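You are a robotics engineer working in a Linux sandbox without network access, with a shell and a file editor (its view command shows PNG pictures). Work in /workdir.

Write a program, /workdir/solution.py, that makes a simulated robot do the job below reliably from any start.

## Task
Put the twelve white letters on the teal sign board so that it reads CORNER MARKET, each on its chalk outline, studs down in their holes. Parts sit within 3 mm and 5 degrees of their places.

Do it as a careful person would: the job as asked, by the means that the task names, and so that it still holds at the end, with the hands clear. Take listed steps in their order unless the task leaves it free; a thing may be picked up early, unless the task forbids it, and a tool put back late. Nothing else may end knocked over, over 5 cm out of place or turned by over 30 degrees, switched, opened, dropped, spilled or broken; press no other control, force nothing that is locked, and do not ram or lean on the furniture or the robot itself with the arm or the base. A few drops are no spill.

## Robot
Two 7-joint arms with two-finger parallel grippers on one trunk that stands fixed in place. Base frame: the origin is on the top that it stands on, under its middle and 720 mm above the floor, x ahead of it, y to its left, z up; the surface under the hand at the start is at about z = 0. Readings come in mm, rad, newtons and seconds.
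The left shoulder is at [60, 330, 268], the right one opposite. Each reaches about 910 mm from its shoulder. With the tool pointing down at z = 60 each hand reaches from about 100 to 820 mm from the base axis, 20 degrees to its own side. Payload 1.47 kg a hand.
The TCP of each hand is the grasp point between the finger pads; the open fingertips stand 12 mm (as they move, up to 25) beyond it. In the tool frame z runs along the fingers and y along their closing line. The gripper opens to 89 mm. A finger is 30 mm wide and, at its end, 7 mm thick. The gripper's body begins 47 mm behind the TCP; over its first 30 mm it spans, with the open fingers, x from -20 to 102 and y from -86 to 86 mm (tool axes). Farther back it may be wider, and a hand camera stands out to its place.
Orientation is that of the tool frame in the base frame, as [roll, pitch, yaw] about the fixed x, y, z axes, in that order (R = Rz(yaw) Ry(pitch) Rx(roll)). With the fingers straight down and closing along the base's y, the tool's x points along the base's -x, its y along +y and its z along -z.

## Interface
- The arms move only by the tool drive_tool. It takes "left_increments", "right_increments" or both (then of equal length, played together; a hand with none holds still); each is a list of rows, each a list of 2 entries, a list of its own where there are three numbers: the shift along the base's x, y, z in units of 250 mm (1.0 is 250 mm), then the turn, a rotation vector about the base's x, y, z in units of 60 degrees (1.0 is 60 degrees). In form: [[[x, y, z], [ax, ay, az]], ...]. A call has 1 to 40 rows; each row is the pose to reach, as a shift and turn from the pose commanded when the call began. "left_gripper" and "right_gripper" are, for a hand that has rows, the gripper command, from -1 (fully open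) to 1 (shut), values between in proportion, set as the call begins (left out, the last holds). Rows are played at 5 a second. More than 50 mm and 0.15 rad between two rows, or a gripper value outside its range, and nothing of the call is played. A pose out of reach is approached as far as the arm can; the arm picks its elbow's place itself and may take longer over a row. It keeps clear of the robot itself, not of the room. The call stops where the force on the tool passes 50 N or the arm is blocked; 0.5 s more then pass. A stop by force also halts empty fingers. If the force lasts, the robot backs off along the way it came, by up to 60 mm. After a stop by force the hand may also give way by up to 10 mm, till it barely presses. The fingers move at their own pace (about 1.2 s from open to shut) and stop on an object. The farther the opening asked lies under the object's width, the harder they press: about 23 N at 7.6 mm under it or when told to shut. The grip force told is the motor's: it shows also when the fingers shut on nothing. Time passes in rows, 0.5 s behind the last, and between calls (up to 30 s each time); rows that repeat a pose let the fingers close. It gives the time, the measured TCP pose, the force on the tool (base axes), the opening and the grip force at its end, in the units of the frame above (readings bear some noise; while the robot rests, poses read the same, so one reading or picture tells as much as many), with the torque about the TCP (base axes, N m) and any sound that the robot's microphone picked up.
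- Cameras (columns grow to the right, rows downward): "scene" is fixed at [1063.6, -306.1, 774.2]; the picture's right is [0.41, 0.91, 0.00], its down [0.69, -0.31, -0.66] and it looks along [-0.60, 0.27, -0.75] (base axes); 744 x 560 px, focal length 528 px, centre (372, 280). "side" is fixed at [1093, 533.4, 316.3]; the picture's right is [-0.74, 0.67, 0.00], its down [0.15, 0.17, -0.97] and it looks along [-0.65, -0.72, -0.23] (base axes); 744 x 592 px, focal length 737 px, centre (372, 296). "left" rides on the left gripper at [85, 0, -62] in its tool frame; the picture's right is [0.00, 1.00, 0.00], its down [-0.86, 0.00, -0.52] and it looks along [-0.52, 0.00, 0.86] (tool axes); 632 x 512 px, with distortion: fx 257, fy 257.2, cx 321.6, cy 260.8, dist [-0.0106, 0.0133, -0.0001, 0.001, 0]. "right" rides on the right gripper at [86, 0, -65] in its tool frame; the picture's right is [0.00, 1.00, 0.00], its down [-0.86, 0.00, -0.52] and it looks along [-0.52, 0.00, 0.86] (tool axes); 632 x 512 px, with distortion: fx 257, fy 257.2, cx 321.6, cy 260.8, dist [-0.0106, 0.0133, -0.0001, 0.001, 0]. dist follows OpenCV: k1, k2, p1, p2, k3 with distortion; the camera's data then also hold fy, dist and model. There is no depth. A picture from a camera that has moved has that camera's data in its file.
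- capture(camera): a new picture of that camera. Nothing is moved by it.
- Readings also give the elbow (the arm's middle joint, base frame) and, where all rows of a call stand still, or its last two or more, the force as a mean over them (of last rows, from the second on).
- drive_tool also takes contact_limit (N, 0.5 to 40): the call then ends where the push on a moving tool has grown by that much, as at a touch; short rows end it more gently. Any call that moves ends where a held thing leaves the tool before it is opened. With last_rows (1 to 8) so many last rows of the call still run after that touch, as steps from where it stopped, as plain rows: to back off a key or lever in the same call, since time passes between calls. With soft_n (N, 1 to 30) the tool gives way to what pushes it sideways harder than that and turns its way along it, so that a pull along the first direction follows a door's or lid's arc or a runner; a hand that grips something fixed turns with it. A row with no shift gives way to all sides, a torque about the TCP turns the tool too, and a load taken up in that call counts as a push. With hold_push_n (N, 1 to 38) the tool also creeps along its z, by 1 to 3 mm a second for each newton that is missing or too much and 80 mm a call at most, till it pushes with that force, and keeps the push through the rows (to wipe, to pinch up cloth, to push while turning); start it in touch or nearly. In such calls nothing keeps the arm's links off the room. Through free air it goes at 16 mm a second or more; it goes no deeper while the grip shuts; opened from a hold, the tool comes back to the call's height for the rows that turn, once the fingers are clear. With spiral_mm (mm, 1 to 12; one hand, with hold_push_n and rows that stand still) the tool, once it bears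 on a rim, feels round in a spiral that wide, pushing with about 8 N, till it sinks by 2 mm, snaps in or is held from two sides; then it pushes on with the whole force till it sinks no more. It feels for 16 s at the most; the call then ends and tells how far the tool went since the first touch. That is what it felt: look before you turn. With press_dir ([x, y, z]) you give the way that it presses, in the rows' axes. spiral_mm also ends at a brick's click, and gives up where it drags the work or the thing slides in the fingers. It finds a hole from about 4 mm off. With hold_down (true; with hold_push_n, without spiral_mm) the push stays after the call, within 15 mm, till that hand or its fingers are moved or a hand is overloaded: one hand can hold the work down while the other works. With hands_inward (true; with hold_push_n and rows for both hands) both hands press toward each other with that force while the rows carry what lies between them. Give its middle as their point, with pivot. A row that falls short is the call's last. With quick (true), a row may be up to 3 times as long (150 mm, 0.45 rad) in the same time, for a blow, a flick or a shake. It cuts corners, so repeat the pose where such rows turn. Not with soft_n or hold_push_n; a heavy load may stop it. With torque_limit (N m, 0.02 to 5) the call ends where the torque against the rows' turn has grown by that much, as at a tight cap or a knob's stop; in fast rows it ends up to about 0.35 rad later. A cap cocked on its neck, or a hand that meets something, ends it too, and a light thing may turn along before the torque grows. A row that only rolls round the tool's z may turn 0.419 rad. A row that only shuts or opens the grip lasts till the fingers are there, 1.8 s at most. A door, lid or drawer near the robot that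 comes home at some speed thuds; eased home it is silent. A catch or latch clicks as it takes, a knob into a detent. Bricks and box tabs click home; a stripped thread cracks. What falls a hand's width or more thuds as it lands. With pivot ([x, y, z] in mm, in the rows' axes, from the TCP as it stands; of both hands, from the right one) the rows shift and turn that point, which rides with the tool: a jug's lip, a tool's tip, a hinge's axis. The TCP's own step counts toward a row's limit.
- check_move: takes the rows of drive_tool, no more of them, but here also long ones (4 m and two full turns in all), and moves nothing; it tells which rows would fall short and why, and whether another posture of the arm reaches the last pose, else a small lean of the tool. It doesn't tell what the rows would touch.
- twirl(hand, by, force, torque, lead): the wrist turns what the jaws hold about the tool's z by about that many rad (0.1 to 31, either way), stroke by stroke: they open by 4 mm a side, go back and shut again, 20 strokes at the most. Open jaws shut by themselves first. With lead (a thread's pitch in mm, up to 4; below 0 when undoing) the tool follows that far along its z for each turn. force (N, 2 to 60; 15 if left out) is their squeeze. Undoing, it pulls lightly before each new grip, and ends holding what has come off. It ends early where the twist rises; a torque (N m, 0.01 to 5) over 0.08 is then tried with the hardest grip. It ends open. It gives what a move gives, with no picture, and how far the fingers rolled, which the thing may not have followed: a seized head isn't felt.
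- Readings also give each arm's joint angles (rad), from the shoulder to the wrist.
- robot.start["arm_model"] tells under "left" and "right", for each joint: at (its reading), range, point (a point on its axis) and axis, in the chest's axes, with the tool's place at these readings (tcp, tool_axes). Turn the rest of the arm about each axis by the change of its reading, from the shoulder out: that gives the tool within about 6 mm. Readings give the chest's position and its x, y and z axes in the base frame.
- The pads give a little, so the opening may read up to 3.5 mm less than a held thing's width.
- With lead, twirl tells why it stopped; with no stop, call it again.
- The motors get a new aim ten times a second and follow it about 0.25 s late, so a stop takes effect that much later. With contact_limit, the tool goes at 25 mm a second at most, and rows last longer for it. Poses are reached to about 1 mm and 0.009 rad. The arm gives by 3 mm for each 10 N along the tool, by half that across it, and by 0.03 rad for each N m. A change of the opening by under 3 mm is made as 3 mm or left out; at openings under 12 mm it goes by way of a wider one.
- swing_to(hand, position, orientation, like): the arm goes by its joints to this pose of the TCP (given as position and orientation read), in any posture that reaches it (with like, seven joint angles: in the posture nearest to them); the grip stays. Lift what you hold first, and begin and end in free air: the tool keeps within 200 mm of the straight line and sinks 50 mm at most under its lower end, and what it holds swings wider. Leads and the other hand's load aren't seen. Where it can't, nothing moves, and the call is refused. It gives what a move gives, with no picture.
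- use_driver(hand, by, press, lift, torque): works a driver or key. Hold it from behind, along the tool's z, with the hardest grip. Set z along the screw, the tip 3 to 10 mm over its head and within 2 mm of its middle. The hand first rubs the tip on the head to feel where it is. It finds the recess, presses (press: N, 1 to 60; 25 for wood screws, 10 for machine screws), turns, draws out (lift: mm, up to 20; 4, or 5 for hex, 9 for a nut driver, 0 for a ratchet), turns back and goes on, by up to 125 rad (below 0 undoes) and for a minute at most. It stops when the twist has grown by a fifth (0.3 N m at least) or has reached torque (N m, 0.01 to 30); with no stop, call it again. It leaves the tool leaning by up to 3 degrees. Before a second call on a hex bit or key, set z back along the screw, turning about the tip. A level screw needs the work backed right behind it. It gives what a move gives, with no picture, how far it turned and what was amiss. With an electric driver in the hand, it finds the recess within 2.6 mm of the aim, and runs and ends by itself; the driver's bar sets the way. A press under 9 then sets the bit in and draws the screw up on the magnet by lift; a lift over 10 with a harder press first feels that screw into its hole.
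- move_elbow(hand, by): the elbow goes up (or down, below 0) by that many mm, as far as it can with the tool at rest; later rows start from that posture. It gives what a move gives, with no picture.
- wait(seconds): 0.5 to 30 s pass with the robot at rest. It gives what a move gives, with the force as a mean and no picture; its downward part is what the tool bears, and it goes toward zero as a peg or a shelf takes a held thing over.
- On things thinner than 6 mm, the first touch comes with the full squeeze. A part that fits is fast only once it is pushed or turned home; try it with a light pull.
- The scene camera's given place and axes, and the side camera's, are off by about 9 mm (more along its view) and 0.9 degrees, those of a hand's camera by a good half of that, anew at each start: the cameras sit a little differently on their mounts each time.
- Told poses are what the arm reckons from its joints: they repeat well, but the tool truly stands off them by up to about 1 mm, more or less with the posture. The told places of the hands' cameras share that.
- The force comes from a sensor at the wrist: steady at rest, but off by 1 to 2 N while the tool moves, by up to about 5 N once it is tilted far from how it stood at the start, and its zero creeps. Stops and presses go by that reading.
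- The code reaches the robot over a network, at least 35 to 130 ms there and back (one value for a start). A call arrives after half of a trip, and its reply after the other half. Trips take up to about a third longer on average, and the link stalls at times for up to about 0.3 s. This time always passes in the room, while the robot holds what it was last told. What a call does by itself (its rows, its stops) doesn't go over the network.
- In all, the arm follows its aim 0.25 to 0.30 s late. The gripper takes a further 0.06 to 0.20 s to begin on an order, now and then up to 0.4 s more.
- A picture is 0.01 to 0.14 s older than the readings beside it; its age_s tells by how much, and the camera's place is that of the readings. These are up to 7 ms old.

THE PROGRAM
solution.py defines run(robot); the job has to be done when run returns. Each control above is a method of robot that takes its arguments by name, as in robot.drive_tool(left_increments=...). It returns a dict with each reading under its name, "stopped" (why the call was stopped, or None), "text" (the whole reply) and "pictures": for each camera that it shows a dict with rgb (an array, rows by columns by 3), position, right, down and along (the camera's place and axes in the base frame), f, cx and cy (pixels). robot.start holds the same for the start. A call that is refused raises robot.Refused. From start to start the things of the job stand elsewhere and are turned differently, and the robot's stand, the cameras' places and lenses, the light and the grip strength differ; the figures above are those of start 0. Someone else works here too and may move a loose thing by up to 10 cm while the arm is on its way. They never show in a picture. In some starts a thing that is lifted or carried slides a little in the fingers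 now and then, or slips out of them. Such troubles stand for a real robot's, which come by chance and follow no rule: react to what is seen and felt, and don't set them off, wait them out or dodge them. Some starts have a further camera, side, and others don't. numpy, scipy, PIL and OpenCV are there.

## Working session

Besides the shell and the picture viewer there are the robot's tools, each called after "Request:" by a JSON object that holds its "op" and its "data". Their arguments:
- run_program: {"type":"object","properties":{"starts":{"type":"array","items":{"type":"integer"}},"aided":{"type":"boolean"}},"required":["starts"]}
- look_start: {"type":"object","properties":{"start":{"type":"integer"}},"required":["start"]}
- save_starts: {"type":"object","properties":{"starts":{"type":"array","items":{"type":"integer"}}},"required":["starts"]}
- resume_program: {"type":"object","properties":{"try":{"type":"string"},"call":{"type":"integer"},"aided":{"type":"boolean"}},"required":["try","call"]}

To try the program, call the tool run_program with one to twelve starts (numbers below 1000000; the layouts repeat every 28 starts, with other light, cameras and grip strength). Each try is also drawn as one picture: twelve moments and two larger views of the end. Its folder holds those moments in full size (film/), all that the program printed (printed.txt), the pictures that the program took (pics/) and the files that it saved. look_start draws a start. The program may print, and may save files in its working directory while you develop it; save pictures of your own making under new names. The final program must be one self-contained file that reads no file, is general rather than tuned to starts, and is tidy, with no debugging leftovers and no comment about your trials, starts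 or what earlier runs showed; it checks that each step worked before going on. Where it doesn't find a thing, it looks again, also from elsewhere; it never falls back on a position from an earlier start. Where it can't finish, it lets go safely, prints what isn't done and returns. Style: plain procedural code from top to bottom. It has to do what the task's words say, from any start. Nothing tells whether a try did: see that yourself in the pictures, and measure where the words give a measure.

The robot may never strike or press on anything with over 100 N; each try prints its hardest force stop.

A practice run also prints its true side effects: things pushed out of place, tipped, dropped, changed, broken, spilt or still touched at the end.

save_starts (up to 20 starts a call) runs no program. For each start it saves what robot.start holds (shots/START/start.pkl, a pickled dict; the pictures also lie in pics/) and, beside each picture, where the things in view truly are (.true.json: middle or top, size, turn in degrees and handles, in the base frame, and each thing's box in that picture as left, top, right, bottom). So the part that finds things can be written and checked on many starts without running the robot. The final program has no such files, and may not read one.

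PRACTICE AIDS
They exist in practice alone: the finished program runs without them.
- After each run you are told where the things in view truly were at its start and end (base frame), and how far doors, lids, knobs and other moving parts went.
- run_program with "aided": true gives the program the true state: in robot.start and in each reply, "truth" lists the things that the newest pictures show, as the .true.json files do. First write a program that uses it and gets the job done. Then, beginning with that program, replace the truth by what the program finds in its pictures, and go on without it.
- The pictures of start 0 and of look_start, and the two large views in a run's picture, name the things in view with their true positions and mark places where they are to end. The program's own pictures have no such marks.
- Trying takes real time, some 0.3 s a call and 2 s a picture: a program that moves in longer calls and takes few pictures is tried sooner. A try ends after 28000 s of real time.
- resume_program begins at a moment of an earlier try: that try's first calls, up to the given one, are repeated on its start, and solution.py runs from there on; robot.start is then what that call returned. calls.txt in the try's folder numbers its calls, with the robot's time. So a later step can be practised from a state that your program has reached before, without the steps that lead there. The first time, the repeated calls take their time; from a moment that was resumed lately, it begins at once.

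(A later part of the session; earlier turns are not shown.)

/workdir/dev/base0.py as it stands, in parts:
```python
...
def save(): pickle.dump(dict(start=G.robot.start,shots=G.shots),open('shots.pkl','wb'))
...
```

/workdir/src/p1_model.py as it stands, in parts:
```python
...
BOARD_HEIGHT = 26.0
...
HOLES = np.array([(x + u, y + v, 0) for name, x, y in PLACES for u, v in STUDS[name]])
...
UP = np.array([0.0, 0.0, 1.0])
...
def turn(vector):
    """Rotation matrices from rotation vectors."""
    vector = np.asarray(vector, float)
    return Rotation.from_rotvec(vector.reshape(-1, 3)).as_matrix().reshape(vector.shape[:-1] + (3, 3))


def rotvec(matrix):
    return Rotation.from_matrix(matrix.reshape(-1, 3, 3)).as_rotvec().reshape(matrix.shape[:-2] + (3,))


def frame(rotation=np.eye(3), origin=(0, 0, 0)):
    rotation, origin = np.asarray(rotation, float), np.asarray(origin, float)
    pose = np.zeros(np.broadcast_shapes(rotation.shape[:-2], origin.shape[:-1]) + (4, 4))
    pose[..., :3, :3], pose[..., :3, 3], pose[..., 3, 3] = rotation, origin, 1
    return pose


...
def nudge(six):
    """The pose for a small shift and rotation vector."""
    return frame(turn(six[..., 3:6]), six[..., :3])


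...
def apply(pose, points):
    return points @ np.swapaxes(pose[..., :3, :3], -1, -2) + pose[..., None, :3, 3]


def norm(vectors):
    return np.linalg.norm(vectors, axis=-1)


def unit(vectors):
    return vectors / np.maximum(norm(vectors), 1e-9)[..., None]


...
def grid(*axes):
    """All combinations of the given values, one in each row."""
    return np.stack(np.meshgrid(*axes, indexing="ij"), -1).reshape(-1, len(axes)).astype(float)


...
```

View /workdir/view/a.jpg

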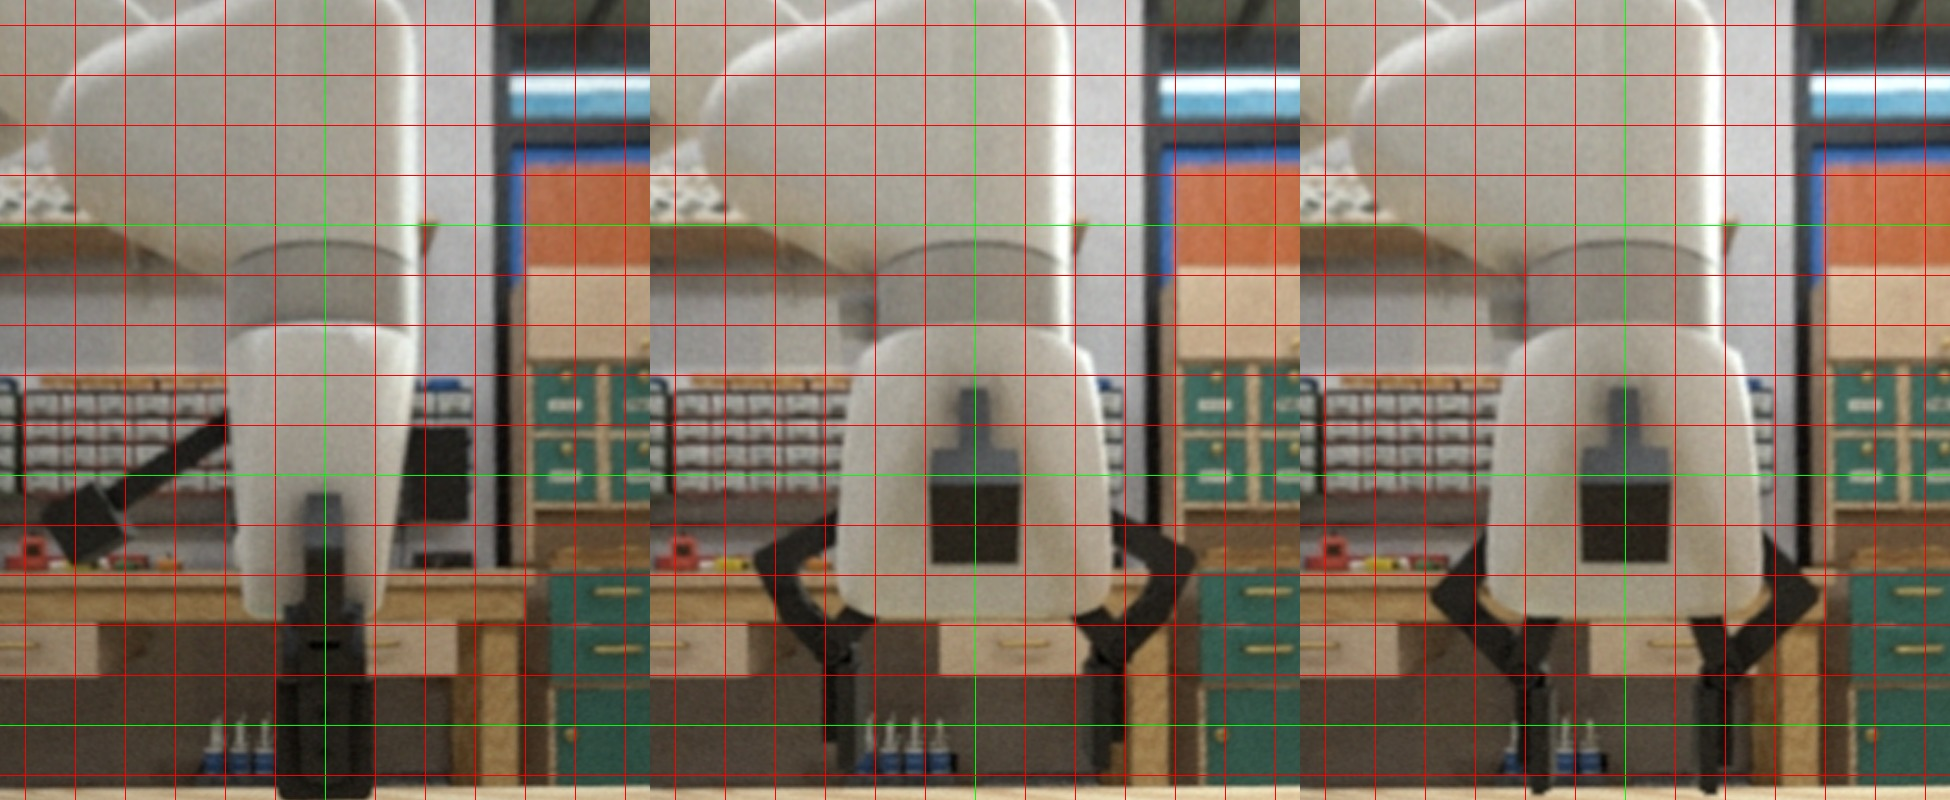

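View /workdir/view/b.jpg

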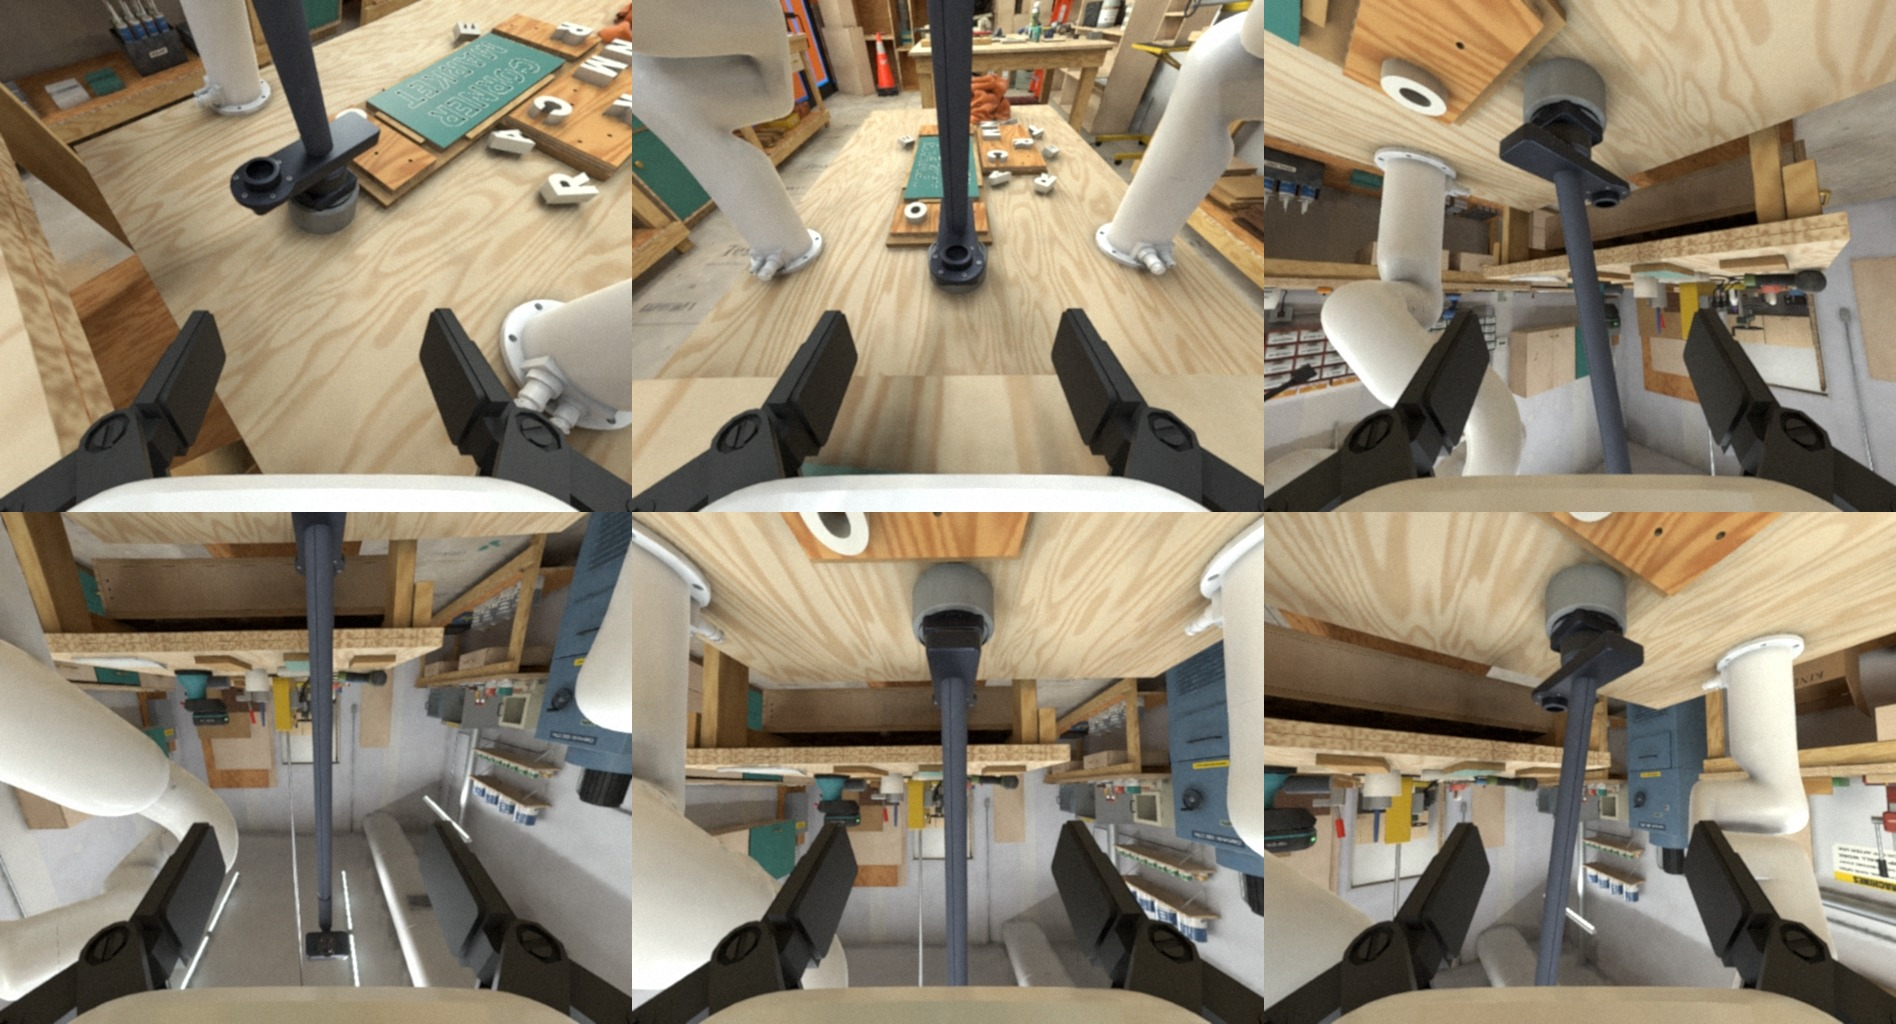

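```bash
cd /workdir; cat > src/p4_camera.py <<'E'

# ---------------------------------------------------------------- pictures and the board

def make_view(picture, hand, tool, opening):
    """A picture freed of lens distortion, with its camera's told pose."""
    lens = np.array([[picture["f"], 0, picture["cx"]], [0, picture.get("fy", picture["f"]), picture["cy"]], [0, 0, 1]])
    height, width = picture["rgb"].shape[:2]
    maps = cv2.initUndistortRectifyMap(lens, np.array(picture.get("dist", np.zeros(5)), float), None, lens,
                                       (width, height), cv2.CV_32FC1)
    rgb = cv2.remap(picture["rgb"].astype(np.float32), *maps, cv2.INTER_CUBIC, borderMode=cv2.BORDER_REPLICATE)
    axes = Rotation.from_matrix(np.array([picture["right"], picture["down"], picture["along"]]).T).as_matrix()
    told = frame(axes, picture["position"])
    inside = (maps[0] > 2) & (maps[0] < width - 3) & (maps[1] > 2) & (maps[1] < height - 3)
    return SimpleNamespace(rgb=rgb.clip(0, 255), inside=inside, focal=lens[[0, 1], [0, 1]], centre=lens[:2, 2],
                           told=told, pose=told, hand=hand, tool=tool, opening=opening)


def project(view, points, pose=None):
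    pose = view.pose if pose is None else pose
    seen = (points - pose[:3, 3]) @ pose[:3, :3]
    return seen[..., :2] / np.maximum(seen[..., 2:], 1.0) * view.focal + view.centre


def rays(view, pixels):
    flat = (pixels - view.centre) / view.focal
    return np.concatenate([flat, np.ones(flat.shape[:-1] + (1,))], -1) @ view.pose[:3, :3].T


def on_level(view, pixels, height):
    """Where the pixels' rays meet a level plane."""
    ray, eye = rays(view, pixels), view.pose[:3, 3]
    return eye + ray * ((height - eye[2]) / np.minimum(ray[..., 2:], -1e-3))


def sample(image, pixels):
    """Bilinear samples of a picture at pixel positions of any shape; zero outside it."""
    flat = pixels.reshape(-1, 2).astype(np.float32).clip(-9, 9999)
    padded = np.zeros((len(flat) // 256 + 1, 256, 2), np.float32)
    padded.reshape(-1, 2)[:len(flat)] = flat
    values = cv2.remap(image, padded, None, cv2.INTER_LINEAR)
    return values.reshape((-1,) + image.shape[2:])[:len(flat)].reshape(pixels.shape[:-1] + image.shape[2:])


def blur(image, sigma):
    return cv2.GaussianBlur(image.astype(np.float32), (0, 0), sigma)


def teal(view):
    soft = blur(view.rgb, 1.5) + 4
    return (soft[..., 1] > 1.15 * soft[..., 0]) & (soft[..., 2] > 1.05 * soft[..., 0]) & (soft[..., 1] > 35)


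def dark_spots(view):
    """The pixel centres of hole-like spots on teal ground."""
    green = blur(view.rgb[..., 1], 0.6)
    ground = cv2.medianBlur(view.rgb[..., 1].astype(np.uint8), 25).astype(np.float32)
    around = blur(teal(view), 7)
    count, _, stats, centres = cv2.connectedComponentsWithStats((green < 0.68 * ground).astype(np.uint8))
    spots = []
    for (_, _, width, height, area), centre in zip(stats[1:], centres[1:]):
        if 5 <= area <= 260 and area > 0.55 * width * height and sample(around, centre) > 0.3:
            for _ in range(3):
                near = centre + grid(*[np.arange(-10, 10.1, 0.5)] * 2)
                near = near[norm((near - centre) / (np.array([width, height]) / 2 + 1.5)) < 1]
                shade = sample(green, near) / sample(ground, centre)
                weight = np.clip(0.8 - shade, 0, 0.25) + 1e-6
                centre = weight @ near / weight.sum()
            spots.append(centre)
    return np.array(spots).reshape(-1, 2)


def match_holes(view):
    """Pairs of pixel positions and board holes in a picture, or None where the pattern isn't seen."""
    pixels = dark_spots(view)[:40]
    if len(pixels) < 10:
        return None
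    seen = on_level(view, pixels, BOARD_HEIGHT) @ [1, 1j, 0]
    holes = HOLES @ [1, 1j, 0]
    first, second = np.nonzero(np.abs(holes[:, None] - holes) > 70)
    best, best_count = None, 9
    for a, b in np.argwhere(np.triu(np.abs(np.abs(seen[:, None] - seen) - 170) < 90))[::5]:
        factor = (holes[second] - holes[first]) / (seen[b] - seen[a])
        likely = np.abs(np.abs(factor) - 1) < 0.12
        moved = holes[first[likely], None] + factor[likely, None] * (seen - seen[a])
        gaps = np.abs(moved[..., None] - holes)
        counts = (gaps.min(2) < 2.5).sum(1)
        if len(counts) and counts.max() > best_count:
            best, best_count = gaps[counts.argmax()], counts.max()
    if best is None or best_count < 0.7 * min(len(pixels), len(HOLES)):
        return None
    found = best.min(1) < 3.5
    return pixels[found], HOLES[best.argmin(1)[found]]


def rough_board(view, pixels, holes):
    """The board's pose from one picture's holes, as far as the camera's pose is right."""
    seen, model = on_level(view, pixels, BOARD_HEIGHT), holes
    spin = np.angle(np.sum(((seen - seen.mean(0)) @ [1, 1j, 0]) * ((model - model.mean(0)) @ [1, -1j, 0])))
    return frame(turn(spin * UP), seen.mean(0) - turn(spin * UP) @ model.mean(0))


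def adjust(sightings):
    """The board's pose and the error of a camera's mount, from (view, pixels, holes) of several pictures."""
    board = rough_board(*sightings[0])
    leeway = np.r_[[15] * 3, [0.03] * 3, 50, 50, 3, 0.002, 0.002, 0.5,
                   np.tile([0.3] * 3 + [0.001] * 3, len(sightings))]

    def misfit(x):
        poses = nudge((x * leeway).reshape(-1, 6))
        errors = [project(view, apply(board @ poses[1], holes), view.told @ poses[0] @ own) - pixels
                  for (view, pixels, holes), own in zip(sightings, poses[2:])]
        return np.r_[np.concatenate(errors).ravel() / 0.2, x]

    fit = least_squares(misfit, least_squares(misfit, 0 * leeway).x, loss="soft_l1")
    poses = nudge((fit.x * leeway).reshape(-1, 6))
    return board @ poses[1], poses[0], 0.2 * np.median(np.abs(fit.fun[:-len(leeway)]))

E
cat > dev/cal2.py <<'E'
import pickle,time,sys
exec(open('src/p1_model.py').read()+open('src/p4_camera.py').read())
np.set_printoptions(precision=3,suppress=True,linewidth=200)
D=pickle.load(open(sys.argv[1],'rb'))
S=[]
for i,s in enumerate(D['shots']):
    v=make_view(s['pic'],s['cam'],None,0); t=time.time(); m=match_holes(v)
    print(i,s['tag'],len(dark_spots(v)),m and len(m[0]),'%.2f'%(time.time()-t),s['pic']['age_s'],end='; ')
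    if m: S.append((v,)+m)
t=time.time(); b,m,r=adjust(S); print(time.time()-t); print(b,m[:3,3],rotvec(m[:3,:3]),r)
for v,p,h in S:
    e=project(v,apply(b,h),v.told@m)-p; print(e.mean(0),e.std(0))
np.save('dev/cal1.npy',np.r_[m[:3,3],rotvec(m[:3,:3])])
E
python3 dev/cal2.py runs/004_start0/shots.pkl | head -8;  python3 dev/cal2.py runs/006_start26/shots.pkl
```

```text
0 cal 24 23 0.08 0.048; 1 top 12 11 0.05 0.016; 2 top 12 11 0.06 0.027; 3 top 15 15 0.06 0.039; 4 top 15 15 0.06 0.036; 5 top 20 19 0.11 0.034; 6 top 19 19 0.07 0.032; 7 top 22 21 0.07 0.02; 8 top 21 21 0.07 0.041; 9 top 18 17 0.06 0.019; 10 top 18 18 0.07 0.041; 11 top 17 16 0.06 0.045; 12 top 18 16 0.06 0.036; 13 cal 26 22 0.07 0.031; 14 cal 24 22 0.08 0.024; 15 cal 26 22 0.09 0.022; 16 cal 27 22 0.08 0.023; 17 cal 25 23 0.08 0.045; 18 cal 32 24 0.10 0.025; 19 cal 23 23 0.07 0.024; 20 cal 23 23 0.07 0.047; 21 cal 22 22 0.07 0.035; 22 cal 24 23 0.07 0.024; 1.4544756412506104
[[ -1.      0.      0.001 454.884]
 [ -0.     -1.     -0.     35.542]
 [  0.001  -0.      1.     26.491]
 [  0.      0.      0.      1.   ]] [  0.604   6.289 -15.115] [ 0.001 -0.     0.007] 0.050244276086743866
[0.158 0.11 ] [0.062 0.093]
[-0.259 -0.301] [0.223 1.301]
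[ 0.043 -0.115] [0.143 0.772]
0 cal 24 24 0.07 0.096; 1 cal 25 24 0.07 0.103; 2 cal 26 22 0.08 0.108; 3 cal 18 16 0.06 0.106; 4 cal 23 19 0.07 0.115; 5 trunk 0 None 0.04 0.112; 6 trunk 1 None 0.04 0.105; 7 trunk 1 None 0.05 0.106; 8 trunk 1 None 0.04 0.095; 9 trunk 4 None 0.04 0.11; 10 trunk 3 None 0.04 0.096; 11 jig 18 None 0.06 0.117; 12 jig 15 12 0.05 0.103; 13 jig 22 21 0.07 0.096; 14 jig 25 23 0.07 0.115; 15 jig 17 16 0.06 0.12; 16 jig 18 18 0.06 0.115; 17 jig 10 10 0.05 0.107; 18 jig 11 None 0.05 0.102; 19 jig 3 None 0.05 0.118; 20 jig 1 None 0.04 0.107; 21 gripper 1 None 0.04 0.111; 22 gripper 3 None 0.05 0.104; 23 gripper 1 None 0.05 0.113; 24 gripper 2 None 0.04 0.107; 0.8785152435302734
[[ -1.     -0.002   0.001 405.216]
 [  0.002  -1.      0.004  34.984]
 [  0.001   0.004   1.     23.327]
 [  0.      0.      0.      1.   ]] [ 1.934  2.338 -2.358] [-0.004 -0.009  0.013] 0.12167927514855847
[0.064 0.335] [0.221 0.159]
[-0.287  0.195] [0.273 0.223]
[0.024 0.326] [0.158 0.497]
[-0.334 -0.331] [0.225 0.562]
[-0.164  0.202] [0.131 0.171]
[ 0.474 -0.577] [0.153 0.237]
[-0.108 -0.02 ] [0.158 0.159]
[0.607 0.213] [0.208 0.171]
[0.192 0.829] [0.189 0.231]
[-0.138 -0.48 ] [0.215 0.127]
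[ 0.093 -0.362] [0.193 0.221]
```

```bash
cd /workdir; cat >> dev/cal2.py <<'E'
# per view PnP with free intrinsics
obj=[h.astype(np.float32) for v,p,h in S]; img=[p.astype(np.float32) for v,p,h in S]; v=S[0][0]
K=np.array([[v.focal[0],0,v.centre[0]],[0,v.focal[1],v.centre[1]],[0,0,1]]); print(K.ravel(),D['shots'][0]['pic']['dist'])
def f(x):
    o=[]
    for i,(v,p,h) in enumerate(S):
        q=project(v,apply(b,h),v.told@m@nudge(x[6+6*i:12+6*i]*[1,1,1,.01,.01,.01])); n=(q-v.centre)/v.focal; r2=(n*n).sum(1)[:,None]
        o.append((n*(1+x[4]*.01*r2)*(v.focal+x[:2])+v.centre+x[2:4]-p).ravel())
    return np.concatenate(o)
r=least_squares(f,np.zeros(6+6*len(S)),loss='soft_l1',f_scale=.1); print(r.x[:6],np.median(abs(r.fun))); print(r.x[6:].reshape(-1,6)*[1,1,1,.57,.57,.57])
E
python3 dev/cal2.py runs/006_start26/shots.pkl | tail -13;  python3 dev/cal2.py runs/004_start0/shots.pkl | tail -25 | head -6; python3 dev/cal2.py runs/005_start24/shots.pkl | tail -22
```

```text
[257.    0.  321.6   0.  257.2 260.8   0.    0.    1. ] [-0.011  0.013 -0.     0.001  0.   ]
[-1.652 -1.378 -0.568 -0.936 -0.322  8.501] 0.1035778781415786
[[-0.578 -1.128  2.331 -0.047  0.007  0.038]
 [-0.569 -2.17   1.475 -0.282 -0.012 -0.131]
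 [ 0.99  -1.681  1.949 -0.158 -0.318 -0.029]
 [-0.32   0.897  2.36   0.468 -0.101 -0.031]
 [-0.22  -0.297  2.241  0.135 -0.13   0.039]
 [ 2.087 -1.787  1.744  0.012 -0.395 -0.044]
 [ 0.556 -0.444  1.15   0.09  -0.298 -0.043]
 [ 0.61   0.394  1.791  0.231 -0.115  0.06 ]
 [ 0.358 -1.325 -0.077 -0.306 -0.315  0.017]
 [-0.35  -1.917  1.926 -0.075 -0.053 -0.061]
 [-1.026 -0.068  0.549  0.154  0.241  0.175]]
[257.    0.  321.6   0.  257.2 260.8   0.    0.    1. ] [-0.011  0.013 -0.     0.001  0.   ]
[ -0.076  -0.126  -0.35   -0.289  -0.086 -11.867] 0.04435096814847839
[[-0.327  0.055  0.154  0.045  0.022  0.022]
 [-0.276 -0.378  0.062  0.077 -0.028 -0.023]
 [-0.172 -0.725 -0.105 -0.092  0.011 -0.002]
 [ 0.017 -0.246  0.254 -0.005 -0.     0.027]
0  25 24 0.07 0.094; 1  32 24 0.08 0.108; 2  30 24 0.08 0.107; 3  23 23 0.07 0.101; 4  0 None 0.04 0.1; 5  2 None 0.03 0.089; 6  3 None 0.04 0.098; 7  6 None 0.05 0.1; 8  6 None 0.04 0.095; 9 grip 9 None 0.05 0.11; 10 grip 11 None 0.06 0.092; 11 grip 9 None 0.04 0.085; 12 grip 11 None 0.06 0.1; 13 grip 9 None 0.04 0.089; 14 grip 13 None 0.06 0.081; 15  25 24 0.07 0.105; 16  4 None 0.04 0.109; 17  3 None 0.03 0.078; 18  5 None 0.05 0.096; 19  6 None 0.08 0.101; 20  3 None 0.07 0.085; 21  2 None 0.04 0.086; 22  2 None 0.05 0.113; 0.10815143585205078
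[[ -1.      0.001   0.001 455.359]
 [ -0.001  -1.      0.     36.317]
 [  0.001   0.      1.     25.935]
 [  0.      0.      0.      1.   ]] [-0.581  4.088  5.372] [-0.002  0.003  0.008] 0.08872563297323577
[ 0.436 -0.117] [0.146 0.155]
[0.134 0.156] [0.103 0.1  ]
[ 0.191 -0.29 ] [0.151 0.127]
[0.033 0.148] [0.105 0.167]
[-5.455  3.083] [2.545 3.548]
[257.    0.  321.6   0.  257.2 260.8   0.    0.    1. ] [-0.011  0.013 -0.     0.001  0.   ]
[-31.212 -22.71   -0.536 -34.136  -0.11   -0.25 ] 0.07208334772769831
[[ -0.158 -17.412  31.683   4.209   0.005   0.064]
 [ -0.492 -17.859  31.761   4.063   0.021   0.006]
 [  0.156 -17.726  31.666   4.193  -0.114  -0.051]
 [  0.09  -17.445  31.976   4.179  -0.153   0.025]
 [ -3.791 -18.556  37.375   3.728  -0.328  -0.471]]
```

```bash
cd /workdir; cat > dev/jig.py <<'E'
import pickle,time,sys
exec(open('src/p1_model.py').read()+open('src/p4_camera.py').read())
D=pickle.load(open('runs/006_start26/shots.pkl','rb')); m=nudge(np.array([1.8,4.5,-4.4,-.0007,-.006,.012]))
V=[make_view(s['pic'],s['cam'],None,0) for s in D['shots'] if s['tag'] in('jig','cal')]
for v in V: v.pose=v.told@m
k=2
u,w=np.meshgrid(np.arange(-420,460,1/k),np.arange(340,-140,-1/k))
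P=np.stack([405-u,36-w,0*u+26],-1)
best=np.full(u.shape,1e9); M=np.zeros(u.shape+(3,),np.float32)
for v in V:
    uv=project(v,P); ok=(uv[...,1]>3)&(uv[...,1]<295)&(uv[...,0]>3)&(uv[...,0]<628); d=norm(P[...,:2]-v.pose[:2,3])+1e9*~ok
    s=d<best; M[s]=sample(v.rgb,uv)[s]; best=np.minimum(best,d)
M=M.astype(np.uint8)[:,:,::-1].copy()
for a in range(-400,460,20):
    for b in range(-140,340,20): cv2.circle(M,(int((a+420)*k),int((340-b)*k)),2 if a%100 or b%100 else 4,(255,0,0) if (a,b)!=(0,0) else (0,0,255),-1)
cv2.imwrite('view/a.jpg',M)
T=[make_view(s['pic'],s['cam'],None,0) for s in D['shots'] if s['tag']=='trunk']
for v in T: v.pose=v.told@m
def tri(*o):
    A=0;b=0
    for i,x,y in o:
        r=unit(rays(T[i],np.array([x-632*(i%3),y-512*(i//3)],float))); Q=np.eye(3)-np.outer(r,r); A=A+Q; b=b+Q@T[i].pose[:3,3]
    return np.linalg.solve(A,b).round()
print('pole foot',tri((0,318,148),(2,1563,172),(5,1587,678),(4,955,678)))
print('plate front',tri((0,366,122),(2,1515,143),(5,1628,650),(4,953,645)))
print('plate rear',tri((0,258,172),(2,1605,196),(5,1555,703)))
print('cyl',tri((0,325,215),(2,1565,80),(4,953,585),(5,1587,587)))
for i,x,y in((2,1610,470),(5,1546,980)):
    r=rays(T[i],np.array([x-632*(i%3),y-512*(i//3)],float)); e=T[i].pose[:3,3]; print((e-r*e[1]/r[1]).round())
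print(on_level(T[1],np.array([[1045-632,107],[872-632,112],[1160-632,215],[725-632,240],[900-632,377.]]),0).round())
E
python3 dev/jig.py
```

```text
pole foot [  1.  -1. 101.]
plate front [ 73.  -2. 100.]
plate rear [-79.  -0. 109.]
cyl [  3.  -4. -18.]
[-78.  -0. 455.]
[-105.    0.  515.]
[[1036. -414.    0.]
 [1031.  390.    0.]
 [ 158. -442.    0.]
 [  99.  481.    0.]
 [-182.   73.    0.]]
```

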